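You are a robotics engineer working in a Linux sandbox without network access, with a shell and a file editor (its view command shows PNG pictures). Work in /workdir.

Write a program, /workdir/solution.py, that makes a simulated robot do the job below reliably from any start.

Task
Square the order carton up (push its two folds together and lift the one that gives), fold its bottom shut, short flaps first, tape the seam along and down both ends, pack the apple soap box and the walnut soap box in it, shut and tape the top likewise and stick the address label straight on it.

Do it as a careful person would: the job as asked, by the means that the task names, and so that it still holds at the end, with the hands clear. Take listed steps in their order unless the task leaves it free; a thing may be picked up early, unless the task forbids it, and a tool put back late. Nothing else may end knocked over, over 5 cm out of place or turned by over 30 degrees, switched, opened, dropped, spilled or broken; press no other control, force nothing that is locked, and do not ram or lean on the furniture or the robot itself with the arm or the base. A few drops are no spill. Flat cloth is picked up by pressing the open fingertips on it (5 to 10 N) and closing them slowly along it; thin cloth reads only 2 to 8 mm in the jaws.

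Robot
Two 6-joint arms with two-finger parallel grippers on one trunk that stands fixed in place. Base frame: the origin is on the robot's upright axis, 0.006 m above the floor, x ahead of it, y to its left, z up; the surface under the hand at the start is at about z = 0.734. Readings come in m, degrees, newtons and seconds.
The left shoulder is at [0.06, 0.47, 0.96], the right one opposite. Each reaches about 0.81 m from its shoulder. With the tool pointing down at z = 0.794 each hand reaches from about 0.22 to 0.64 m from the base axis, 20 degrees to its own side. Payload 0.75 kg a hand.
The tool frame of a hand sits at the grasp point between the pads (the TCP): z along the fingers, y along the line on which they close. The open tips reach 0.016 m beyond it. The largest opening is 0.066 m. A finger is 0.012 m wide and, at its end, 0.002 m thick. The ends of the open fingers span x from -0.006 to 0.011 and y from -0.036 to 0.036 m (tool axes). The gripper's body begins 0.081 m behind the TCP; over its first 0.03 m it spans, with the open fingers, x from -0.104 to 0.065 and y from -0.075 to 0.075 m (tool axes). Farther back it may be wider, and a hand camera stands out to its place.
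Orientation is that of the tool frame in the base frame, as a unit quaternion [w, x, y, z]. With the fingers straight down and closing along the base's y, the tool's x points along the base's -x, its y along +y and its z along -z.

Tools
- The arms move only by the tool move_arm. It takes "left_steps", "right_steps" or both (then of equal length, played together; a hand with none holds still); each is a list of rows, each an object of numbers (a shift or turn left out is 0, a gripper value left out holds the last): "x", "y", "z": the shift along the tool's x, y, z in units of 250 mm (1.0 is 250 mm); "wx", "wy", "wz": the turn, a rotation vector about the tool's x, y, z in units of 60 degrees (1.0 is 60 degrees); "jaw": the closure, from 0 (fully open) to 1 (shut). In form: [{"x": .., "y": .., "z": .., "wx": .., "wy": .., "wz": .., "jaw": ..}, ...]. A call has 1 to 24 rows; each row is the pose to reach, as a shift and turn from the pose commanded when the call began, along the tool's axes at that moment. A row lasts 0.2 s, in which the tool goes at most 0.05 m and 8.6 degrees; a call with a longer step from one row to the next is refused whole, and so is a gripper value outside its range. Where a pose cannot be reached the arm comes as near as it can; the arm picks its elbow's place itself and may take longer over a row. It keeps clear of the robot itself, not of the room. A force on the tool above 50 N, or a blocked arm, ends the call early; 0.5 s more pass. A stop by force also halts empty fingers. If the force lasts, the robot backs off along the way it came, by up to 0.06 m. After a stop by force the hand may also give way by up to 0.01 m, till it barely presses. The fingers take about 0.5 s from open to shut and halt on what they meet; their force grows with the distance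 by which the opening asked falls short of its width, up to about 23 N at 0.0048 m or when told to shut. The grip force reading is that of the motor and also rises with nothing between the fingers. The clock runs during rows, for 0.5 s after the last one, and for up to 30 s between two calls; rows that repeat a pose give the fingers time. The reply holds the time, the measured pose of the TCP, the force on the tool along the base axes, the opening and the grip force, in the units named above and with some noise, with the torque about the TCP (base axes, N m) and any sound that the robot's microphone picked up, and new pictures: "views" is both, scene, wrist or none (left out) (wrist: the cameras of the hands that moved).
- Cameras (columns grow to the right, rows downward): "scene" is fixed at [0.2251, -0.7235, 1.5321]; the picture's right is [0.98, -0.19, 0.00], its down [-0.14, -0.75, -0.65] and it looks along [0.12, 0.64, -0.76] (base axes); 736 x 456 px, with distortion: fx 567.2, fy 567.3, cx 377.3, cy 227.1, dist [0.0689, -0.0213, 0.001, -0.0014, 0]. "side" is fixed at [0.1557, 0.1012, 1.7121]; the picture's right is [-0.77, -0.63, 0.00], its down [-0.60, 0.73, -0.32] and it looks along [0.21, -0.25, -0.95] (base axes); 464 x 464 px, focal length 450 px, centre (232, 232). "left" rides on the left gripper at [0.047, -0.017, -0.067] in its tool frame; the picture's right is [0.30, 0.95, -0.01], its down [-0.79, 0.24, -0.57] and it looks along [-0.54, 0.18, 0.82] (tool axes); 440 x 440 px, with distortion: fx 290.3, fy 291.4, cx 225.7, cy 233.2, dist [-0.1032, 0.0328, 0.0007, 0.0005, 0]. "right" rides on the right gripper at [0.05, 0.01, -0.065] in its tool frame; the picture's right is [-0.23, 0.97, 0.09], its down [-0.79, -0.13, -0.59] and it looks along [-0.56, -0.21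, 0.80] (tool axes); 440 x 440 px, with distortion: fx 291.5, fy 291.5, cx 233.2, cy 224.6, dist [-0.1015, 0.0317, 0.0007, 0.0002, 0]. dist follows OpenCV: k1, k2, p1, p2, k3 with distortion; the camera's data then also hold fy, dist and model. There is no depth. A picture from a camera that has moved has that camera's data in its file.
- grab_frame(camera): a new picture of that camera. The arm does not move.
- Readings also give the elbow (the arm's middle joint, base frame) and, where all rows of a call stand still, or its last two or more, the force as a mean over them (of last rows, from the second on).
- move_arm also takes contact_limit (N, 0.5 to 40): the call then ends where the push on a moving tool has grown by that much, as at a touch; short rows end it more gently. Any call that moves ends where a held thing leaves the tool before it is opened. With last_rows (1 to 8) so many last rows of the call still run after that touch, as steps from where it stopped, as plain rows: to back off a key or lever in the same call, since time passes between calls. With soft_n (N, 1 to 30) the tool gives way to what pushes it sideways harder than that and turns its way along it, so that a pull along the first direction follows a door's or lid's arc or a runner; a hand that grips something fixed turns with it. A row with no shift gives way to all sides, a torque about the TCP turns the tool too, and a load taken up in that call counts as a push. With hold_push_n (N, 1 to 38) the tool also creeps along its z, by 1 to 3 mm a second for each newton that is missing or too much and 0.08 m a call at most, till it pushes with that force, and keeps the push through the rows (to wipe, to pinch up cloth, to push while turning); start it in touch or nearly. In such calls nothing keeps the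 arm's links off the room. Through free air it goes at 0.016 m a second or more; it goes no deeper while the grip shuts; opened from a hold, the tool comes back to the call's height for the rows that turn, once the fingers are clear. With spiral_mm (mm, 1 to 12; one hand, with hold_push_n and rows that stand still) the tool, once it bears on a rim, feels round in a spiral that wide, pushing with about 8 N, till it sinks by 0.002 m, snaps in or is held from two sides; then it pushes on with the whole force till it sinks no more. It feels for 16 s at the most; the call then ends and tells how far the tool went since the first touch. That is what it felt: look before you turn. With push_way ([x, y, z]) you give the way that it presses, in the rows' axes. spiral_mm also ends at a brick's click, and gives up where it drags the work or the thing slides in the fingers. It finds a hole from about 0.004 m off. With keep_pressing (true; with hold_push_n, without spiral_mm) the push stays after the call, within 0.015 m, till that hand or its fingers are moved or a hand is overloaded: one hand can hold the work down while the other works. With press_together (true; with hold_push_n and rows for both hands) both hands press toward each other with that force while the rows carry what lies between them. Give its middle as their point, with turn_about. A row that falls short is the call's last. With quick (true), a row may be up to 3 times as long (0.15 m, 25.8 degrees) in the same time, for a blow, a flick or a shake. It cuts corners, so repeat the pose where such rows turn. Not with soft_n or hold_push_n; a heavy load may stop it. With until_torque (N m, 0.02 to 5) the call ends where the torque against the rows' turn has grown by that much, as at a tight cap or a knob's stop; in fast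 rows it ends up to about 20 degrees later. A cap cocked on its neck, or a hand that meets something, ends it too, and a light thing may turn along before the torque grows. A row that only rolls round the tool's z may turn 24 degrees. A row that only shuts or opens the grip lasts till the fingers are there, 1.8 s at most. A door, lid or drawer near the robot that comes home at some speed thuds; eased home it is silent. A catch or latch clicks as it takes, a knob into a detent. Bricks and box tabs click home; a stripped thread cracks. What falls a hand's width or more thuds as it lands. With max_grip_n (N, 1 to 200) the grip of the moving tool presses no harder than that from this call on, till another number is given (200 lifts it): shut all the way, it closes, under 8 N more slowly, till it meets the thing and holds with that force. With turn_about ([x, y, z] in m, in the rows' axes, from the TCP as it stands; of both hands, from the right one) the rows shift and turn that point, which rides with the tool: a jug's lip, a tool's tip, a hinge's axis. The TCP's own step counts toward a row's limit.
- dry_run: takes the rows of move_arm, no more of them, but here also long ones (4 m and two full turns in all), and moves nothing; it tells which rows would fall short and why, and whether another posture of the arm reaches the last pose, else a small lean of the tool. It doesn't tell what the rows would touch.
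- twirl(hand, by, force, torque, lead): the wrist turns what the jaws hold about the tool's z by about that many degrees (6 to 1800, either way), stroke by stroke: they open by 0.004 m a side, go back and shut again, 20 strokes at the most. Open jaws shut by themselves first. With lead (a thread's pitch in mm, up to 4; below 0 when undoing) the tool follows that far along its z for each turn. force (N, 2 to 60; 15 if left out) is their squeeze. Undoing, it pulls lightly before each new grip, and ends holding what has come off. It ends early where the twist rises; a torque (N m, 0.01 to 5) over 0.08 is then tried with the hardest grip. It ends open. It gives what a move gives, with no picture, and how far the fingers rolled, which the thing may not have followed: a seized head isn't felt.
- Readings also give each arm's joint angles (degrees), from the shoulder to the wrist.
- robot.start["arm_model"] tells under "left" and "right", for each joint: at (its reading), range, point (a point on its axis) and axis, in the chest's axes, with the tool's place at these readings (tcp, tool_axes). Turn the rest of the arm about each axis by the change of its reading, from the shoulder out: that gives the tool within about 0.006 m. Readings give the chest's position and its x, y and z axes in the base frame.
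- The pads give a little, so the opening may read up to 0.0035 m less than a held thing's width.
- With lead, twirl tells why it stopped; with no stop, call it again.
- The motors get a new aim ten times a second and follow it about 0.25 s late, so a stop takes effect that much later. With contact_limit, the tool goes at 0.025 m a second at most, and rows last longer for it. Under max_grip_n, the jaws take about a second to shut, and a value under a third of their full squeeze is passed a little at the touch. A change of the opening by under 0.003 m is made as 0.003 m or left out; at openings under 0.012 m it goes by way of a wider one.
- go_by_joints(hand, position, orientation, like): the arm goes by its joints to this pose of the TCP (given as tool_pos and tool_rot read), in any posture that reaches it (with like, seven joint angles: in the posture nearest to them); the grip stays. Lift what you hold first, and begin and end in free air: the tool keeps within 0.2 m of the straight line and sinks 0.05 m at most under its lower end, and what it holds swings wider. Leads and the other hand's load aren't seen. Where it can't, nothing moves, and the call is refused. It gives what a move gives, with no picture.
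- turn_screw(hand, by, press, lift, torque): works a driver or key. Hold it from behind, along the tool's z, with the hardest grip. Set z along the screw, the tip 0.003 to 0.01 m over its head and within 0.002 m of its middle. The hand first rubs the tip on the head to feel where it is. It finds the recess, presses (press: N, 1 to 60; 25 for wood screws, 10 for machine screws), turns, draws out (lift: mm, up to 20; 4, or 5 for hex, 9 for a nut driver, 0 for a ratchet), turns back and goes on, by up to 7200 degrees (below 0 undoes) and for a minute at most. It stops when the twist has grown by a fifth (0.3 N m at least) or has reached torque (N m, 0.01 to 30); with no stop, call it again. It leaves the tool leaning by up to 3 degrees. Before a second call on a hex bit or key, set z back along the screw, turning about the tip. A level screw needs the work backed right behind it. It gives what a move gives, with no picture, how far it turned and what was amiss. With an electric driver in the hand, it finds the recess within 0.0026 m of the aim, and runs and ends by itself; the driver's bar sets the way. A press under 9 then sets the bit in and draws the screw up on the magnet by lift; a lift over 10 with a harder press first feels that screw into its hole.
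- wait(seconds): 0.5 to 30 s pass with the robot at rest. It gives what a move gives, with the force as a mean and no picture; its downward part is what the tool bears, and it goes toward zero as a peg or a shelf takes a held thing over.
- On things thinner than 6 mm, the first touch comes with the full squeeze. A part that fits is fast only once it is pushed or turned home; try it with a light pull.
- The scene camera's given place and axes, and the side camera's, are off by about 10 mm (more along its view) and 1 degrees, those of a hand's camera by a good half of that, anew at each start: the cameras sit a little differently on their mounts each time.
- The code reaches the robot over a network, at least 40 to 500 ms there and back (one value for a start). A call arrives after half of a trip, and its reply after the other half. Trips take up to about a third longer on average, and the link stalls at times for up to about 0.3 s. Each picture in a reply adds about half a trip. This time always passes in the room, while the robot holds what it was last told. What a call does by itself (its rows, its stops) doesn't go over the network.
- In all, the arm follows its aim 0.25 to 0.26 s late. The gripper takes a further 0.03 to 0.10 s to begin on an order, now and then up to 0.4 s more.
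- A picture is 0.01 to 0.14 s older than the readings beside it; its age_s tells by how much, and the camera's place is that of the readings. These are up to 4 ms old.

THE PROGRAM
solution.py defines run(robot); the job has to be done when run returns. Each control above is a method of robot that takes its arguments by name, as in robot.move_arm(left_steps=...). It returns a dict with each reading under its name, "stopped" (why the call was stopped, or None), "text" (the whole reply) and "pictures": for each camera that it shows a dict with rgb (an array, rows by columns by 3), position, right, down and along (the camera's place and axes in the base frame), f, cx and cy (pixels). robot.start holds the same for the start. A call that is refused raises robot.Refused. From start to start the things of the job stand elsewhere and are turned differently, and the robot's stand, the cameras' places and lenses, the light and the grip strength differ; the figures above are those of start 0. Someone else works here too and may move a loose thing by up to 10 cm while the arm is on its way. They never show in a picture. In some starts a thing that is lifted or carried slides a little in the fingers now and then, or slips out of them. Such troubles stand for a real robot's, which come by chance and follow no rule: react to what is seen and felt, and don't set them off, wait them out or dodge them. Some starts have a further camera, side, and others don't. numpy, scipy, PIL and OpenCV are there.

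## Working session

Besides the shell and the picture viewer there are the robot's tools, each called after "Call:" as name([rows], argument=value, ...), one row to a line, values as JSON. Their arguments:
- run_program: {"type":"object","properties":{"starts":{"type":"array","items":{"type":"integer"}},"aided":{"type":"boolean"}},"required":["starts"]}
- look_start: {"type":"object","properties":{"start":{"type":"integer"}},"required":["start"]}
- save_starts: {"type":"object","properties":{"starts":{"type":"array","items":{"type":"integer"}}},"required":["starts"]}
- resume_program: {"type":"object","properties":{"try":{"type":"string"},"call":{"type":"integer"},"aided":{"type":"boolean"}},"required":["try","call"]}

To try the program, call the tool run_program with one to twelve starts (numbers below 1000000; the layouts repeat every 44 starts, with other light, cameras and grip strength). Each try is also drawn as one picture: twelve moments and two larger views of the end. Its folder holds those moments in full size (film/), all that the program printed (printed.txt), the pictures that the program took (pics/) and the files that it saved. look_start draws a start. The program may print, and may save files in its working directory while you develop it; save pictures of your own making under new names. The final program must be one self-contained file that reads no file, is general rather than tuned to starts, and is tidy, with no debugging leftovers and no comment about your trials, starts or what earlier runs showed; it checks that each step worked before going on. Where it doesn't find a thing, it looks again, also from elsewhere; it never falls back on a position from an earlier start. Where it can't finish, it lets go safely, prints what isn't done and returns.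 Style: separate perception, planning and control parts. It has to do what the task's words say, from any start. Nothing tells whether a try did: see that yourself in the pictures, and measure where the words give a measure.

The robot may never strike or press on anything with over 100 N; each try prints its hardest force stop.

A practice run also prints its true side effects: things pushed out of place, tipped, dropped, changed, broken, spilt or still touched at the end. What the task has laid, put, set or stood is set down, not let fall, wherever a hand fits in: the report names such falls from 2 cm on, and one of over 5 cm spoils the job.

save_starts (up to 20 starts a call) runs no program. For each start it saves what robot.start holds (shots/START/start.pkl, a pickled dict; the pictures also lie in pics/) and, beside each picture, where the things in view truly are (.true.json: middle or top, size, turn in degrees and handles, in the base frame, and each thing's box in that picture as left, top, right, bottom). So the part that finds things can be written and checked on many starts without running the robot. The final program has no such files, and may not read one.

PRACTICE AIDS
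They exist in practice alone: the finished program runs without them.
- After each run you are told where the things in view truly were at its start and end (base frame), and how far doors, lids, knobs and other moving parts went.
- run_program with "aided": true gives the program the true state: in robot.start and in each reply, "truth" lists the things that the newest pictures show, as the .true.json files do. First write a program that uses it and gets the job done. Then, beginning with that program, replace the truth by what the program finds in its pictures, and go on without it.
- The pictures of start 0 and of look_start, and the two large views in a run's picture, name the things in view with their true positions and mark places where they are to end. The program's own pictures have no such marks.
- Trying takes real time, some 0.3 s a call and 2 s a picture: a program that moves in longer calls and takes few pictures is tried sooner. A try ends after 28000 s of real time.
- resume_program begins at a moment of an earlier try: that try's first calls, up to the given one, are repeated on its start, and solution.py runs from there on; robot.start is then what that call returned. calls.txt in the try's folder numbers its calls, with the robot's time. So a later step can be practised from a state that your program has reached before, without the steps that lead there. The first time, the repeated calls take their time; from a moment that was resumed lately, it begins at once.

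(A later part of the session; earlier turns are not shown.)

```bash
cd /workdir && cat src/70_control.py src/80_job.py src/85_steps.py src/90_run.py; cat build.sh dev/harness.py
```

```text
# ======================================================================================
# Control
# ======================================================================================

ROW_NAMES, ROW_UNITS = ("x", "y", "z", "wx", "wy", "wz"), np.repeat([0.25, np.pi / 3], 3)


class Slipped(Trouble):
    """What a hand held has left it."""


class Arms:
    """Moves the arms along planned paths, making up for the friction and softness of their joints."""

    def __init__(self, robot, models):
        self.robot, self.reading, self.models = robot, robot.start, models
        self.aim = {hand: self.read_pose(hand) for hand in HANDS}  # the pose last commanded
        self.goal = {hand: self.joints(hand) for hand in HANDS}  # the joint readings that it should bring about
        self.gap = dict.fromkeys(HANDS, OPEN)
        self.force = dict.fromkeys(HANDS, np.zeros(3))
        self.load = dict.fromkeys(HANDS, Boxes())  # what is carried, in the tool's frame
        self.sense = dict.fromkeys(HANDS, np.zeros(6))  # which way each joint last moved
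        self.trim = dict.fromkeys(HANDS, np.zeros((2, 6)))  # the lag beyond the model's, for either sense
        self.heard = []

    def read_pose(self, hand):
        return pose(self.reading[hand + "_tool_pos"], Rotation.from_quat(np.roll(self.reading[hand + "_tool_rot"], -1)).as_matrix())

    def joints(self, hand):
        return np.radians(np.delete(self.reading[hand + "_joint angles"], 2))

    def opening(self, hand):
        return self.reading[hand + "_finger_gap"]

    def pose(self, hand):
        """Where the tool truly is."""
        return shifted(self.models[hand].forward(self.joints(hand)), -FLEX * self.force[hand])

    def target(self, hand):
        """Where the tool is meant to be."""
        return shifted(self.models[hand].forward(self.goal[hand]), -FLEX * self.force[hand])

    def boxes(self, hand):
        return self.models[hand].boxes(self.joints(hand), self.opening(hand), load=self.load[hand])

    def free(self, hand):
        return not len(self.load[hand].half) and not self.force[hand].any()

    def restate(self, hand):
        """Command the aim outright, so that the rows that follow count from a known pose."""
        T = self.aim[hand]
        try:
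            self.reading = self.robot.go_by_joints(hand=hand, position=T[:3, 3].tolist(), like=list(self.reading[hand + "_joint angles"]),
                                                   orientation=np.roll(Rotation.from_matrix(T[:3, :3]).as_quat(), 1).tolist())
        except self.robot.Refused:
            pass

    def command(self, hand, q, force, sense):
        """The pose to command so that the joints read q while the fingertips push with the force."""
        model = self.models[hand]
        trim = (self.trim[hand] * (1 + np.outer([-1, 1], sense))).sum(0) / 2
        q = np.clip(q + model.give(q, force) - model.lag(q, sense) - trim, *(LIMITS + [0.01, -0.01]).T)
        return Arm(hand).forward(np.maximum(q, [-9, -9, 0.36, -9, -9, -9]))

    def follow(self, tracks, **options):
        """Play a track of (joint readings, opening, force) for each of the given hands."""
        hands, rows = list(tracks), []
        last = [(self.aim[hand], self.goal[hand], self.sense[hand]) for hand in hands]
        for states in zip(*tracks.values()):
            senses = [np.clip(sense + (q - goal) / 0.003, -1, 1) for (q, _, _), (_, goal, sense) in zip(states, last)]
            aims = np.array([self.command(hand, q, force, sense) for hand, (q, _, force), sense in zip(hands, states, senses)])
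            rows.append((aims, states, senses))
            last = [(aim, q, sense) for aim, (q, _, _), sense in zip(aims, states, senses)]
        while rows:
            before = [np.array([self.aim[hand] for hand in hands])] + [row[0] for row in rows]
            rows = [(aims, *row[1:]) for start, row in zip(before, rows) for aims in steps(start, row[0], 0.049, 8.5)]
            rows = rows[self.send(hands, rows[:24], **options):]

    def send(self, hands, rows, **call):
        """One call of move_arm; gives how many of the rows were played."""
        for k, hand in enumerate(hands):
            moves = twist(inverse(self.aim[hand]) @ np.array([aims[k] for aims, _, _ in rows])) / ROW_UNITS
            call[hand + "_steps"] = [dict(zip(ROW_NAMES, move), jaw=float(np.clip(1 - states[k][1] / OPEN, 0, 1)))
                                     for move, (_, states, _) in zip(moves.tolist(), rows)]
        self.reading = self.robot.move_arm(**call)
        self.heard.append(str(self.reading.get("heard", "")))
        stopped, where = self.reading["stopped"], re.search(r"stopped in row (\d+)", self.reading["text"])
        played = min(max(int(where.group(1)), 1), len(rows)) if stopped and where else len(rows)
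        for hand, aim, state, sense in zip(hands, *rows[played - 1]):
            self.aim[hand], self.sense[hand] = self.read_pose(hand) if stopped else aim, sense
            self.goal[hand], self.gap[hand], self.force[hand] = state
        if stopped and ("left the tool" not in stopped or any(len(self.load[hand].half) for hand in hands)):
            for hand in hands:
                self.goal[hand], self.force[hand] = self.joints(hand), np.zeros(3)
            raise (Slipped if "left the tool" in stopped else Trouble)(stopped)
        return played - bool(stopped)

    def travel(self, hand, path, gap, speed=1.0):
        """Go along a path in joint space, starting and ending softly."""
        T = Arm(hand).forward(path)
        work = np.maximum(effort(T[:-1], T[1:], 0.044, 7.7), np.degrees(abs(np.diff(path, axis=0))).max(1) / 12) / speed
        count = int(work.sum()) + 3
        pace = np.minimum(np.minimum(np.arange(count) + 1, count - np.arange(count)), 3)
        marks = np.cumsum(pace) / pace.sum() * work.sum()
        rows = np.transpose([np.interp(marks, np.r_[0, np.cumsum(work)], joint) for joint in path.T])
        self.trim[hand] = self.trim[hand] * (count < 5)
        self.follow({hand: [(q, gap if 2 * k >= count - 3 else self.gap[hand], np.zeros(3)) for k, q in enumerate(rows)]})

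    def play(self, motion, phase=None):
        """Play a motion, or one phase of it, from where the hands are."""
        tracks = {hand: [] for hand in motion.hands}
        T, force, gap = (np.array([now(hand) for hand in motion.hands]) for now in (self.target, self.force.get, self.gap.get))
        for key in motion.keys:
            if phase in (None, key.phase):
                way = steps(T, key.T, key.step, key.turn, key.rows)
                for part, poses in zip(np.arange(1, len(way) + 1) / len(way), way):
                    for hand, at, push, opening in zip(motion.hands, poses, force + part * (key.force - force), gap + part * (key.gap - gap)):
                        model = self.models[hand]
                        q = model.backward(shifted(at, FLEX * push), (self.goal[hand] + model.offsets)[4] < 0)
                        if headroom(q) < -3:
                            raise Trouble(f"the {hand} arm doesn't reach")
                        tracks[hand].append((q, opening, push))
                T, force, gap = key.T, key.force, key.gap
        self.follow(tracks)

    def here(self, hands, **how):
        """A motion that begins where the hands are."""
        hands = (hands,) if isinstance(hands, str) else hands
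        return Motion(hands, *([now(hand) for hand in hands] for now in (self.target, self.gap.get)), force=[self.force[hand] for hand in hands], **how)

    def true_up(self, hands, tolerance=0.0012):
        """In free air: correct the command till the joints read as they should."""
        for _ in range(3):
            astray = [hand for hand in hands if effort(self.pose(hand), self.target(hand), tolerance, 1) > 1]
            for hand in astray:
                off, sense = self.joints(hand) - self.goal[hand], self.sense[hand]
                self.trim[hand] = self.trim[hand] + off * np.clip(1 + 0.6 * np.outer([-1, 1], sense), 0, 1)
                self.sense[hand] = np.where(abs(off) > 0.002, -np.sign(off), sense)
            if astray:
                self.follow({hand: [(self.goal[hand], self.gap[hand], self.force[hand])] for hand in astray})

    def grip(self, hand, force=200):
        """Shut the fingers; gives the opening at which they halt."""
        self.follow({hand: [(self.goal[hand], 0.0, self.force[hand])] * 6}, max_grip_n=force)
        return self.opening(hand)

    def release(self, hand, gap=OPEN):
        self.load[hand] = Boxes()
        self.follow({hand: [(self.goal[hand], gap, self.force[hand])] * 3}, max_grip_n=200)

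    def wait(self, seconds):
        self.reading = self.robot.wait(seconds=seconds)


# ======================================================================================
# The job
# ======================================================================================

TABLE_GUESS = 0.737
SEARCHES = {  # where on the table to search: the thing at the middle of that area, its half size, turns and step
    "carton": (LyingCarton(0.39, -0.13, -90, TABLE_GUESS), (0.22, 0.3), (42, 3.5), 0.012),
    "leaflet": (Leaflet(0.75, -0.15, -90, TABLE_GUESS), (0.2, 0.4), (40, 4), 0.012),
    "feeder": (Feeder(0.5, 0.15, -90, TABLE_GUESS), (0.27, 0.4), (64, 8), 0.009),
    "gun": (Gun(0.46, -0.55, 10, TABLE_GUESS), (0.22, 0.22), (77, 7), 0.009),
    **{name: (Soap(0.45, 0.1, 0, TABLE_GUESS).changed(tint=tint), (0.3, 0.45), (84, 12), 0.007) for name, tint in Soap.tints.items()}}


class Worker:
    """Looking and reaching, as all steps of the job use them."""

    def __init__(self, robot):
        self.robot, self.things = robot, {}
        self.calibration = Calibration(robot.start["pictures"])
        self.fixed = [name for name in self.calibration.cameras if name not in HANDS]
        self.arms = Arms(robot, self.calibration.arms)
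        self.planner = Planner(self.arms, self.things)
        self.mounts = {hand: inverse(self.arms.read_pose(hand)) @ self.view(hand, robot.start).given for hand in HANDS}

    def view(self, camera, reply=None, margin=0.008):
        picture = (reply or self.robot.grab_frame(camera=camera))["pictures"][camera]
        joints, gaps = ({hand: read(hand) for hand in HANDS} for read in (self.arms.joints, self.arms.opening))
        return self.calibration.prepare(View(camera, picture, joints, gaps), margin)

    def look(self, *hands, margin=0.008):
        return [self.view(camera, margin=margin) for camera in (*self.fixed, *hands)]

    def go(self, hand, q, gap=None):
        gap = self.arms.gap[hand] if gap is None else gap
        if abs(q - self.arms.goal[hand]).max() > 0.002 or gap != self.arms.gap[hand]:
            path = self.planner.route(hand, q, max(gap, self.arms.gap[hand]))
            self.arms.travel(hand, path, gap, 0.6 if len(self.arms.load[hand].half) else 1.0)

    def approach(self, motion):
        """Bring the hands to where a motion begins, the one whose place is free first."""
        moves = list(zip(motion.hands, (q[0] for q in motion.q), motion.keys[0].gap))
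        moves.sort(key=lambda move: -self.arms.models[move[0]].boxes(*move[1:]).clearance(self.arms.boxes(OTHER[move[0]])))
        for move in moves:
            self.go(*move)

    def park(self, *hands):
        for hand in hands:
            q = np.radians([-25 if hand == "right" else 0, -62, 150, 0, 55, 0])
            if abs(q - self.arms.goal[hand]).max() > 0.01:
                self.go(hand, q)
                self.arms.restate(hand)

    def look_at(self, hand, target, distances=(0.25, 0.4), slant=0.4):
        self.approach(self.planner.choose("look there", self.planner.viewpoints(hand, self.mounts[hand], target, distances, slant), margin=0.035))
        return self.view(hand)

    def search(self, name, views):
        thing, half, turns, step = SEARCHES[name]
        table = self.things["carton"].table if self.things else TABLE_GUESS
        return locate(turned(thing.changed(table=table), *turns), views, half, step, 5)

    def track(self, name, *hands, **expected):
        """Find a thing where it is expected, else round about, else from other places. Gives it as it is now."""
        thing = self.things[name] = self.things[name].changed(**expected)
        views = self.look(*hands)
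        for attempt in range(5):
            found = follow(thing, views, wide=attempt > 0)
            CMP(name, found, views)  #D
            if convincing(found, views):
                self.things[name] = found
                return found
            if attempt:
                free = [hand for hand in HANDS if self.arms.free(hand)]
                if not free:
                    break
                hand = min(free, key=lambda hand: np.linalg.norm(Arm(hand).shoulder - thing.place))
                self.park(*set(free) - {hand})
                views = [self.look_at(hand, thing.solids().corners().mean((0, 1)), (0.3, 0.45))] + self.look()
        raise Trouble(f"the {name} is not to be seen")

    def reach(self, purpose, name, make, **choices):
        """Choose a motion on a thing and go to its start. Look again from there, and follow the thing if it has moved."""
        for _ in range(4):
            before = self.things[name]
            motion = self.planner.choose(purpose, alternatives(make, before, **choices), [name])
            D(purpose, {k: v for k, v in motion.choice.items() if np.isscalar(v)}, motion.cost)  #D
            self.approach(motion)
            if apart(before, self.track(name, *motion.hands)) < 0.01:
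                motion = next(alternatives(make, self.things[name], **{key: [value] for key, value in motion.choice.items()}))
                self.arms.play(Motion(motion.hands, motion.keys[0].T, motion.keys[0].gap))
                self.arms.true_up(motion.hands)
                return motion
        raise Trouble(f"the {name} doesn't stay where it is")

    def calibration_views(self, hand, carton, count=7):
        """Pictures of the flat carton from postures that differ as much as they can."""
        target = carton.middle[:3, 3]
        postures = np.array([motion.q[0][0] for motion in self.planner.feasible(
            self.planner.viewpoints(hand, self.mounts[hand], target, (0.28, 0.45), 0.6, 400), margin=0.05)])
        postures = postures[(headroom(postures) > 10) & (abs(postures[:, 3]) < 1.7) & (abs(postures[:, 4]) > 0.25)]
        chosen = [postures[0]]
        for _ in range(count):
            chosen.append(postures[np.linalg.norm((postures[:, None] - chosen) * [2, 2, 2, 1, 1.5, 0.6], axis=2).min(1).argmax()])
        views = []
        for q in sorted(chosen[1:], key=lambda q: q[5]):
            self.go(hand, q)
            views.append(self.view(hand, margin=0.025))
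        self.park(hand)
        return views

    def calibrate(self):
        """Find the errors of the arms' and cameras' readings, and the table's height, from the flat carton."""
        first = self.search("carton", [self.view(self.fixed[0], self.robot.start, 0.025)])
        self.things.update(carton=first, unexplored=Unexplored(0, 0, 0, TABLE_GUESS))
        for hand in HANDS:
            self.arms.restate(hand)
        self.park(*HANDS)
        for _ in range(3):
            views = self.look(margin=0.025)
            finds = [refine(first, views[:1])] + [self.search("carton", [view]) for view in views]
            carton = max(finds, key=lambda find: max(evidence(find, [view]) for view in views) * resemblance(find, views))
            for hand in HANDS:
                views += self.calibration_views(hand, carton)
            carton = self.calibration.rough(carton, views)
            for view in views:
                self.calibration.prepare(view)
            carton, = self.calibration.improve([carton], views, (3, 2, 1.5, 1, 1))
            CMP("carton", carton, views)  #D
            if sum(agreement(carton, [view])[0] < 0.45 for view in views) < 2:
                self.things["carton"] = carton
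                return views
            self.calibration.adopt(0 * self.calibration.x)
        raise Trouble("the flat carton is not to be found")

    def survey(self):
        """Find all the things and the table's edge, and refine the calibration on them."""
        earlier = self.calibrate()
        views, missing, table = self.look(), list(SEARCHES)[1:], self.things["carton"].table
        for scatter in (0, 0.1, 0.1):
            for hand, spots in (("left", ((0.42, 0.28), (0.42, 0.05))), ("right", ((0.46, -0.53),))):
                spots = self.planner.random.uniform(-scatter, scatter, 2) + spots
                views += [self.look_at(hand, np.array([x, y, table]), (0.4, 0.48), 0.25) for x, y in spots]
                self.park(hand)
            for name in list(missing):
                thing = self.search(name, views)
                CMP(name, thing, views)  #D
                if convincing(thing, views):
                    self.things[name] = thing
                    missing.remove(name)
            if not missing:
                break
        if set(missing) - {"leaflet"}:
            raise Trouble("not to be found: " + ", ".join(missing))
        del self.things["unexplored"]
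        things = self.calibration.improve(list(self.things.values()), earlier + views, (3, 2, 1.5, 1))
        self.things.update(zip(list(self.things), things))
        self.planner.table_edge = table_edge(things, earlier + views)
        D("edge", self.planner.table_edge[:2, [0, 3]].ravel())  #D


class Job(Worker):
    """The steps of the job. Each looks, plans, acts and checks what came of it."""

    def steps(self):
        return [("find the things", self.survey), ("make room", self.make_room), ("square the carton up", self.square)]

    def move_soap(self, name, goals):
        motion = self.reach(f"move the {name} soap", name, moving_soap, hand=HANDS, side=(1, -1), lean=(0, 20, 40), tilt=(0, 10),
                            goal=goals, height=(0.025, 0.045, 0.09))
        hand, = motion.hands
        self.arms.play(motion, 0)
        D("grip", self.arms.grip(hand, 10))  #D
        self.arms.play(motion, 1)
        ST(hand)  #D
        self.arms.release(hand)
        self.arms.play(motion, 2)
        self.things[name] = motion.choice["goal"]
        self.track(name, hand)
        self.park(hand)

    def clear_away(self, motions):
        """Put the soap boxes aside that are in the way of these motions."""
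        zones = [self.planner.swept(motion) for motion in motions]
        for name in sorted(Soap.tints, key=lambda name: -self.things[name].y):
            if min(self.things[name].solids().clearance(zone).min() for zone in zones) < 0.02:
                spots = np.array(list(product(np.arange(0.26, 0.62, 0.04), np.arange(0.0, 0.44, 0.04))))
                near = [spots[np.linalg.norm(spots - Arm(hand).shoulder[:2], axis=1) < 0.56] for hand in HANDS]
                self.move_soap(name, [place for spots in near for place in free_places(self.planner, name, zones, spots)])

    def make_room(self):
        for _ in range(4):
            goal, motions = squaring_plan(self.planner, self.things["carton"])
            D("goal", goal.place, [m.cost for m in motions])  #D
            self.clear_away(motions)
            if len(motions) == 1:
                return
            motion = self.reach("slide the carton", "carton", dragging, goal=[goal], **DRAGGING_CHOICES)
            self.arms.play(motion)
            self.track("carton", *motion.hands, x=goal.x, y=goal.y)
            self.park(*motion.hands)

    def square(self):
        motion = self.reach("square the carton up", "carton", squaring, **SQUARING_CHOICES)
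        self.arms.play(motion, 0)
        ST(); self.track("carton", *HANDS); TR()  #D
        self.arms.play(motion, 1)
        ST(); self.track("carton", *HANDS, corner=30); TR(); CK("a")  #D
        self.arms.play(motion, 2)
        ST(); self.look(*HANDS); TR()  #D
        self.arms.wait(6)
        self.arms.play(motion, 3)
        self.things["carton"] = self.things["carton"].moved(motion.choice["shift"] * heading(self.things["carton"].yaw))
        self.track("carton", *HANDS, corner=78); TR()


def run(robot):
    job = Job(robot)
    for k, (words, step) in enumerate(job.steps()):
        try:
            step()
        except (Trouble, robot.Refused) as trouble:
            job.let_go()
            print(f"Gave up ({trouble}). Not done:", "; ".join(words for words, _ in job.steps()[k:]))
            return
    print("The carton is packed, taped and labelled.")
#!/bin/bash
# build.sh final | build.sh [LAST step count] [RESUME ck path] [experiment file]
cd /workdir
if [ "$1" = final ]; then cat src/*.py | grep -v '#D$' > solution.py; else
cat src/*.py dev/harness.py > solution.py
echo "LAST = ${1:-99}; RESUME = '/workdir/${2}'" >> solution.py
[ -n "$3" ] && cat "$3" >> solution.py
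[ -n "$2" ] && python -c "
import pickle,sys
exec(open('/workdir/solution.py').read()); n,k,j=pickle.load(open(RESUME,'rb')); print('resume at call',n,'step',k,'clock',j.arms.reading['clock'])"
fi
python -m py_compile solution.py && wc -l solution.py


# ---- dev harness ----
import pickle, sys, types, traceback, time, glob, os
np.set_printoptions(precision=3, suppress=True, linewidth=200)
_m = types.ModuleType('sol'); sys.modules['sol'] = _m
for _k, _v in list(globals().items()):
    if isinstance(_v, type) and _v.__module__ == Worker.__module__ or _k == 'Worker': setattr(_m, _k, _v)
for _v in list(vars(_m).values()):
    if isinstance(_v, type): _v.__module__ = 'sol'
class Proxy:
    def __init__(s, r): s.r = r; s.start = r.start; s.Refused = r.Refused; s.n = 0; s.truth = {}; s.fresh = set(); s.note(r.start); s.job = None; s.log = open('log.pkl', 'wb'); s.nv = 0
    def note(s, r):
        for t in r.get('truth') or []: n = t['name'].replace('order carton ', ''); s.truth[n] = t; s.fresh.add(n)
    def __getattr__(s, name):
        def call(**k):
            s.n += 1; r = getattr(s.r, name)(**k)
            if name != 'grab_frame': s.fresh = set()
            s.note(r); a = s.job.arms
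            if name == 'grab_frame':
                c = k['camera']; pic = dict(r['pictures'][c]); pic['rgb'] = cv2.imencode('.png', pic['rgb'], [cv2.IMWRITE_PNG_COMPRESSION, 1])[1]
                e = dict(n=s.n, cam=c, pic=pic, truth=r.get('truth'), read={k: v for k, v in a.reading.items() if k not in ('pictures', 'text', 'truth')}, force=dict(a.force), things={n: (type(t).__name__, vars(t)) for n, t in s.job.things.items()}, cal=s.job.calibration.x, cams=s.job.calibration.cameras)
            else:
                e = dict(n=s.n, call=name, read={k: v for k, v in r.items() if k not in ('pictures', 'truth')}, hands=[h for h in HANDS if h + '_steps' in k])
                if r.get('stopped') or r.get('heard'): D('!', r.get('stopped') or '', r.get('heard') or '')
            pickle.dump(e, s.log); s.log.flush()
            return r
        return call
_dbg = None
def D(*a):
    _dbg.write('%d %.0fs ' % (PX.n, PX.job.arms.reading['clock']) + ' '.join(str(np.round(x, 3) if isinstance(x, float) else x) for x in a) + '\n'); _dbg.flush()
def TR(tag=''):
    T = PX.truth; S = sorted(PX.fresh)
    D('  >>', tag, ' '.join(''.join(w[0] for w in n.replace('back', 'K').split()) + '=%.0f' % T[n]['now'] for n in S if abs(T[n].get('now', 0)) > 2 and n not in ('back wall', 'right wall')), *[(n[:8], T[n]['centre'], T[n].get('yaw'), T[n].get('tilt')) for n in SHOW if n in S])
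def ST(*hands):
    a = PX.job.arms
    for h in hands or HANDS: D('  ', h[0], a.pose(h)[:3, 3], 'err', ((a.pose(h) - a.target(h))[:3, 3] * 1e3).round(), '%.0fdeg' % effort(a.pose(h), a.target(h), 9, 1), 'F', a.reading[h + '_wrist_force'], 'gap', a.opening(h))
def DRAW(tag, views, *things):
    ims = []
    for v in views:
        im = v.rgb.copy(); im[~v.clear, 2] = im[~v.clear, 2] // 2 + 70; P = np.vstack([t.outline().points[v.sees(t.outline(), t.solids())] for t in things]); u = v.project(P)
        lo, hi = np.clip(u.min(0) - 25, 0, v.size - 60).astype(int), np.clip(u.max(0) + 25, 60, v.size).astype(int); sc = 500 / (hi - lo).max()
        im = cv2.warpAffine(im, np.array([[sc, 0, -sc * lo[0]], [0, sc, -sc * lo[1]]]), (500, 500), flags=cv2.INTER_CUBIC)
        for p in (u - lo) * sc:
            if abs(p).max() < 3000: cv2.circle(im, tuple((p * 8).astype(int)), 7, (0, 255, 0), -1, cv2.LINE_AA, 3)
        cv2.putText(im, '%d %s' % (PX.n, tag), (3, 15), 0, .5, (255, 255, 255)); ims.append(im)
    cv2.imwrite('d%03d_%s.jpg' % (PX.n, tag), np.hstack(ims)[:, :, ::-1])
TRUE = {'carton': 'order carton', 'feeder': 'label feeder', 'gun': 'red tape gun', 'apple': 'apple soap box', 'walnut': 'walnut soap box'}
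def CMP(name, t, views):
    g = PX.truth.get(TRUE.get(name)); o = ''
    if g and (TRUE[name] in PX.fresh or name == 'feeder'):
        C = t.solids().T[[0, 2], :3, 3] if name == 'carton' else [t.place + UP * g['size'][2] / 2]
        o = ('err', min(((c - g['centre']) * 1e3 for c in C), key=np.linalg.norm).round(), '%.1f' % wrap(t.yaw - g['yaw'], 180))
    D('  see', name, {k: round(float(v), 3 if k in 'xytable' else 1) for k, v in vars(t).items() if np.isscalar(v)}, 'agr', [(round(float(a), 2), int(n)) for a, n in (agreement(t, [v]) for v in views)], 'res %.2f' % resemblance(t, views), *o); DRAW(name, views, t)
def CK(tag):
    j = PX.job; keep = j.robot; j.robot = j.arms.robot = None; views = vars(j).pop('views', None)
    pickle.dump((PX.n, STEP[0], j), open('ck_%s.pkl' % tag, 'wb')); j.robot = j.arms.robot = keep; D('CK', tag)
    if views is not None: j.views = views
SHOW = ['order carton']; STEP = [0]
def run(robot):
    global PX, _dbg
    PX = Proxy(robot); _dbg = open('dbg.txt', 'w'); first = 0; t0 = time.process_time()
    if robot.start['clock'] > 0:
        PX.n, first, job = pickle.load(open(RESUME, 'rb')); job.robot = job.arms.robot = PX
        assert abs(job.arms.reading['clock'] - robot.start['clock']) < 40, (job.arms.reading['clock'], robot.start['clock'])
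        if 'left_tool_pos' in robot.start: job.arms.reading = robot.start
    else: job = Job(PX)
    PX.job = job
    try:
        for k, (words, step) in list(enumerate(job.steps()))[first:LAST]:
            STEP[0] = k; D('=====', k, words); step(); STEP[0] = k + 1; CK(str(k + 1))
        if 'experiment' in globals(): experiment(job)
    except Exception as e:
        D(traceback.format_exc()); print('FAILED in step', STEP[0], repr(e)[:150])
    print('clock %.0f calls %d cpu %.0f' % (job.arms.reading['clock'], PX.n, time.process_time() - t0))
```

```bash
cd /workdir && cat dev/lib.py dev/mock.py dev/mockbot.py dev/sub.py dev/d.sh dev/v.py; cat runs/043_start12/dbg.txt | cut -c1-260 | head -40
```

```text
import os; os.environ["OMP_NUM_THREADS"]=os.environ["OPENBLAS_NUM_THREADS"]="1"
import sys,glob; sys.path.insert(0,'/workdir/dev')
import pickle,json,time
from u import truth,start
for f in sorted(glob.glob('/workdir/src/*.py')): exec(compile(open(f).read(),f,'exec'))
np.set_printoptions(precision=4, suppress=True, linewidth=220)
def out(n,im): cv2.imwrite('/workdir/pics/'+n+'.png',im[:,:,::-1])
def mkview(cam,pic,rd): return View(cam,pic,{h:np.radians(np.delete(rd[h+'_joint angles'],2)) for h in HANDS},{h:rd[h+'_finger_gap'] for h in HANDS})
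def dots(v,*sets,sc=2):
    im=cv2.resize(v.rgb,None,fx=sc,fy=sc,interpolation=cv2.INTER_CUBIC); m=cv2.resize((~v.clear).astype(np.uint8),im.shape[1::-1],interpolation=cv2.INTER_NEAREST)>0; im[m,2]=im[m,2]//2+90
    for P,col in zip(sets,((0,255,0),(0,128,255),(255,255,0))):
        for u in v.project(P):
            if abs(u).max()<3000: cv2.circle(im,tuple((((u+.5)*sc-.5)*8).astype(int)),9,col,-1,cv2.LINE_AA,3)
    return im
def grid(ims,cols,n='m'):
    h=max(i.shape[0] for i in ims); w=max(i.shape[1] for i in ims); W=np.zeros((h*((len(ims)+cols-1)//cols),w*cols,3),np.uint8)
    for k,i in enumerate(ims): W[h*(k//cols):h*(k//cols)+i.shape[0],w*(k%cols):w*(k%cols)+i.shape[1]]=i
    out(n,W)
def readlog(run):
    L=[]
    with open(glob.glob(f'/workdir/runs/{run}*/log.pkl')[0] if '_' not in str(run) else f'/workdir/runs/{run}/log.pkl','rb') as f:
        while True:
            try: L.append(pickle.load(f))
            except EOFError: return L
def logview(e,x=None):
    cal=Calibration(e['cams']); cal.adopt(e['cal'] if x is None else x); v=mkview(e['cam'],dict(e['pic'],rgb=cv2.imdecode(e['pic']['rgb'],1)),e['read']); v.n=e['n']
    v.truth={t['name'].replace('order carton ',''):t for t in e['truth'] or []}; v.cal=cal; v.things={}; v.force=e['force']
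    for n,(c,d) in e['things'].items(): t=v.things[n]=object.__new__(globals()[c]); vars(t).update(d)
    return cal.prepare(v)
def logviews(run,a=0,b=9999): return [logview(e) for e in readlog(run) if 'cam' in e and a<=e['n']<=b]
def over(v,*things,size=400,pad=25):
    im=v.rgb.copy(); im[~v.clear,2]=im[~v.clear,2]//2+70; P=np.vstack([t.outline().points[v.sees(t.outline(),t.solids())] for t in things]); u=v.project(P)
    lo,hi=np.clip(u.min(0)-pad,0,v.size-60).astype(int),np.clip(u.max(0)+pad,60,v.size).astype(int); sc=size/(hi-lo).max()
    im=cv2.warpAffine(im,np.array([[sc,0,-sc*lo[0]],[0,sc,-sc*lo[1]]]),(size,size),flags=cv2.INTER_CUBIC)
    for p in (u-lo)*sc:
        if abs(p).max()<3000: cv2.circle(im,tuple((p*8).astype(int)),7,(0,255,0),-1,cv2.LINE_AA,3)
    return im
import types; sys.modules['sol']=sys.modules[__name__]
from mockbot import *
from multiprocessing import Pool
import traceback,lib
LL=pickle.load(open('/workdir/dev/layouts.pkl','rb'))
class MJob(Job):
    def look(s,*h,**k): return []
    def view(s,c,*a,**k): return Job.view(s,c,*a,**k) if a else None
    def track(s,name,*h,**e): s.things[name]=s.things[name].changed(**e); return s.things[name]
    def survey(s):
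        for n in SEARCHES: s.things[n]=SEARCHES[n][0].changed(**dict(zip(('x','y','yaw','table'),LL[s.s][n])))
        s.planner.table_edge=pose((min(t.solids().corners()[...,0].min() for t in s.things.values())-.01,0,0)); s.park(*HANDS)
exec(open('/workdir/dev/mock_more.py').read())
def one(a):
    s,first,last=a; L=[]; t0=time.time(); lib.D=lambda *x:L.append(' '.join(str(list(y.values()) if isinstance(y,dict) else np.round(y,2) if isinstance(y,(float,list,np.ndarray)) else y) for y in x))
    if first:
        try: j=pickle.load(open(f'/tmp/mock_{s}_{first}.pkl','rb'))
        except FileNotFoundError: return f'{s} no state'
    else: j=MJob(Bot(s)); j.s=s
    try:
        for k,(w,step) in list(enumerate(j.steps()))[first:last]:
            import os
            if os.path.exists(f'/tmp/mock_{s}_{k+1}.pkl'): os.remove(f'/tmp/mock_{s}_{k+1}.pkl')
            step(); pickle.dump(j,open(f'/tmp/mock_{s}_{k+1}.pkl','wb'))
    except Trouble as e: L.append('TROUBLE '+str(e))
    except Exception: L.append(traceback.format_exc())
    if os.environ.get('G'): L=[l for l in L if re.search(os.environ['G']+'|TROUBLE|Trace',l)]
    return f'{s:2d} {j.robot.d["clock"]:.0f}s cpu{time.time()-t0:.0f} '+' | '.join(L).replace("'","").replace('np.float64','')
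if __name__=='__main__':
    import os; first,last=map(int,sys.argv[1:3])
    for r in Pool(2).imap(one,[(s,first,last) for s in (list(map(int,sys.argv[3:])) or range(40))]): print(r)
from lib import *
import lib
class Bot:
    class Refused(Exception): pass
    def __init__(s,n):
        s.d=dict(start(n),text='',stopped=None); s.start=dict(s.d); s.n=0; s.grip={h:0 for h in HANDS}
        s.q={h:np.radians(np.delete(s.d[h+'_joint angles'],2)) for h in HANDS}; s.aim={h:Arm(h).forward(s.q[h]) for h in HANDS}
    def put(s,h,T):
        A=Arm(h); q=min((A.backward(T,f) for f in(0,1)),key=lambda q:abs(q-s.q[h]).sum())
        assert np.isfinite(q).all() and (q>LIMITS[:,0]).all() and (q<LIMITS[:,1]).all(),(h,np.degrees(q))
        s.q[h]=q=np.clip(s.q[h],q+A.lag(q,np.ones(6)),q+A.lag(q,-np.ones(6))); T=A.forward(q)
        s.d.update({h+'_tool_pos':list(T[:3,3]),h+'_tool_rot':np.roll(Rotation.from_matrix(T[:3,:3]).as_quat(),1),h+'_joint angles':list(np.insert(np.degrees(q),2,0))})
    def move_arm(s,**k):
        s.n+=1
        for h in HANDS:
            T0=s.aim[h]
            for r in k.get(h+'_steps',[]):
                T=T0@untwist(np.array([r[a] for a in ROW_NAMES])*ROW_UNITS); assert effort(s.aim[h],T,.05,8.6)<=1; s.aim[h]=T; s.put(h,T); n=len(k[h+'_steps']); s.d[h+'_finger_gap']=max(OPEN*(1-r['jaw']),s.grip[h])
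        s.d['clock']+=.2*n+.7
        return dict(s.d)
    def go_by_joints(s,hand,position,orientation,like): s.aim[hand]=pose(position,Rotation.from_quat(np.roll(orientation,-1)).as_matrix()); s.d['clock']+=.8; return dict(s.d)
    def grab_frame(s,camera): return dict(s.d)
    def wait(s,seconds): s.d['clock']+=seconds; return dict(s.d)
for f in('D','TR','ST','CK','CMP','DRAW'): setattr(lib,f,lambda *a,**k:None)
if __name__=='__main__':
    for s in map(int,sys.argv[1:]):
        b=Bot(s); j=Job(b); t0=time.time(); j.calibration.rough=lambda c,v:c; j.calibration.improve=lambda t,*a:t
        j.calibrate(); print(s,b.d['clock'],time.time()-t0); j.survey(); print(s,b.d['clock'],time.time()-t0)
def sub(f,a,b):
    import glob
    f=glob.glob('/workdir/src/%s*'%f)[0] if str(f).isdigit() else f
    s=open(f).read(); assert s.count(a)==1,(f,a,s.count(a)); open(f,'w').write(s.replace(a,b))
def cut(f,a,b,new):
    "replace from marker a up to (not incl.) marker b"
    import glob
    f=glob.glob('/workdir/src/%s*'%f)[0] if str(f).isdigit() else f
    s=open(f).read(); assert s.count(a)==1,(f,a,s.count(a)); i=s.index(a); j=len(s) if b is None else s.index(b,i+1); open(f,'w').write(s[:i]+new+s[j:])
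#!/bin/bash
# d.sh [from step] [start glob] [width]: compact debug log of the newest run
R=${R:-$(ls /workdir/runs | tail -1 | cut -c1-3)}
for f in /workdir/runs/${R}_start${2:-*}/dbg.txt; do echo "## $f" | cut -d/ -f4; awk -v k=${1:-0} '/===== /{s=$4} (s==""||s>=k){print}' $f | sed -E "s/'//g; s/, table: [0-9.]+//; s/flap([0-3]): /f\1:/g; s/: /:/g; s/, / /g; s/  +/ /g; s/([ :([-])0\./\1./g" | cut -c1-${3:-230}; done
import sys,glob,cv2,numpy as np,os
# v.py cols size pattern... : tiles of 500px debug strips (pattern[:i,j] picks tiles), newest run by default
cols,size=int(sys.argv[1]),int(sys.argv[2]); ims=[]; last=sorted(glob.glob('/workdir/runs/*'))[-1].split('/')[-1][:3]
for p in sys.argv[3:]:
    p,_,k=p.partition(':')
    for f in sorted(glob.glob('/workdir/runs/'+(p if '/' in p else last+'*/d'+p)+'*.jpg')):
        im=cv2.imread(f); T=[im[:,i:i+500] for i in range(0,im.shape[1],500)]; ims+=[T[int(i)] for i in k.split(',') if int(i)<len(T)] if k else T
W=np.zeros((size*((len(ims)+cols-1)//cols),size*cols,3),np.uint8)
for k,i in enumerate(ims): W[size*(k//cols):size*(k//cols+1),size*(k%cols):size*(k%cols+1)]=cv2.resize(i,(size,size),interpolation=cv2.INTER_AREA)
cv2.imwrite('/workdir/pics/m.png',W); print(len(ims),'tiles')
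0 0s ===== 0 find the things
41 86s   see carton {'x': 0.417, 'y': -0.281, 'yaw': -76.2, 'table': 0.727} agr [(0.93, 147), (0.87, 270), (0.88, 181), (0.91, 181), (0.91, 181), (0.9, 181), (0.9, 181), (0.91, 181), (0.82, 277), (0.84, 202), (0.8, 213), (0.88, 237), (0.79, 146), (0.84, 203), 
53 105s   see leaflet {'x': 0.744, 'y': -0.476, 'yaw': -86.0, 'table': 0.727} agr [(0.62, 120), (0.46, 120), (0.0, 0), (0.29, 9), (0.42, 44)] res 0.60
53 105s   see feeder {'x': 0.628, 'y': 0.027, 'yaw': -80.2, 'table': 0.727} agr [(0.68, 177), (0.48, 154), (0.0, 0), (0.15, 173), (0.0, 0)] res 0.84 err [-0. -8. -2.] 0.8
53 105s   see gun {'x': 0.431, 'y': -0.613, 'yaw': -27.2, 'table': 0.727} agr [(0.59, 159), (0.66, 159), (0.0, 0), (0.0, 0), (0.75, 149)] res 0.74 err [-2. -6. -3.] -0.2
53 105s   see apple {'x': 0.415, 'y': 0.001, 'yaw': -89.2, 'table': 0.727} agr [(0.2, 96), (0.37, 96), (0.31, 96), (0.33, 95), (0.0, 0)] res 0.61 err [ 8. -3. -3.] 0.8
53 105s   see walnut {'x': 0.504, 'y': 0.115, 'yaw': 37.8, 'table': 0.727} agr [(0.57, 96), (0.74, 74), (0.0, 0), (0.23, 80), (0.0, 0)] res 0.56 err [ -2. -12.  -3.] -0.2
63 128s   see feeder {'x': 0.63, 'y': 0.026, 'yaw': -80.6, 'table': 0.727} agr [(0.64, 177), (0.53, 154), (0.0, 0), (0.17, 173), (0.0, 0), (0.0, 0), (0.1, 173), (0.0, 0)] res 0.84 err [ 2. -9. -2.] 0.4
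63 128s   see apple {'x': 0.417, 'y': 0.001, 'yaw': -89.4, 'table': 0.727} agr [(0.2, 96), (0.35, 96), (0.29, 96), (0.33, 95), (0.0, 0), (0.19, 64), (0.24, 64), (0.0, 0)] res 0.54 err [10. -3. -3.] 0.6
73 151s   see feeder {'x': 0.631, 'y': 0.027, 'yaw': -80.5, 'table': 0.727} agr [(0.61, 177), (0.48, 154), (0.0, 0), (0.19, 173), (0.0, 0), (0.0, 0), (0.1, 173), (0.0, 0), (0.0, 6), (0.06, 83), (0.0, 0)] res 0.81 err [ 3. -8. -2.] 0.5
73 151s   see apple {'x': 0.417, 'y': 0.015, 'yaw': 88.7, 'table': 0.727} agr [(0.23, 96), (0.26, 96), (0.26, 96), (0.23, 96), (0.0, 0), (0.24, 62), (0.36, 71), (0.0, 0), (0.0, 0), (0.57, 74), (0.0, 0)] res 0.49 err [10. 11. -3.] -1.3
73 151s Traceback (most recent call last):
  File "solution.py", line 1670, in run
    STEP[0] = k; D('=====', k, words); step(); STEP[0] = k + 1; CK(str(k + 1))
                                       ~~~~^^
  File "solution.py", line 1527, in survey
    raise Trouble("not to be found: " + ", ".join(missing))
sol.Trouble: not to be found: feeder, apple
```

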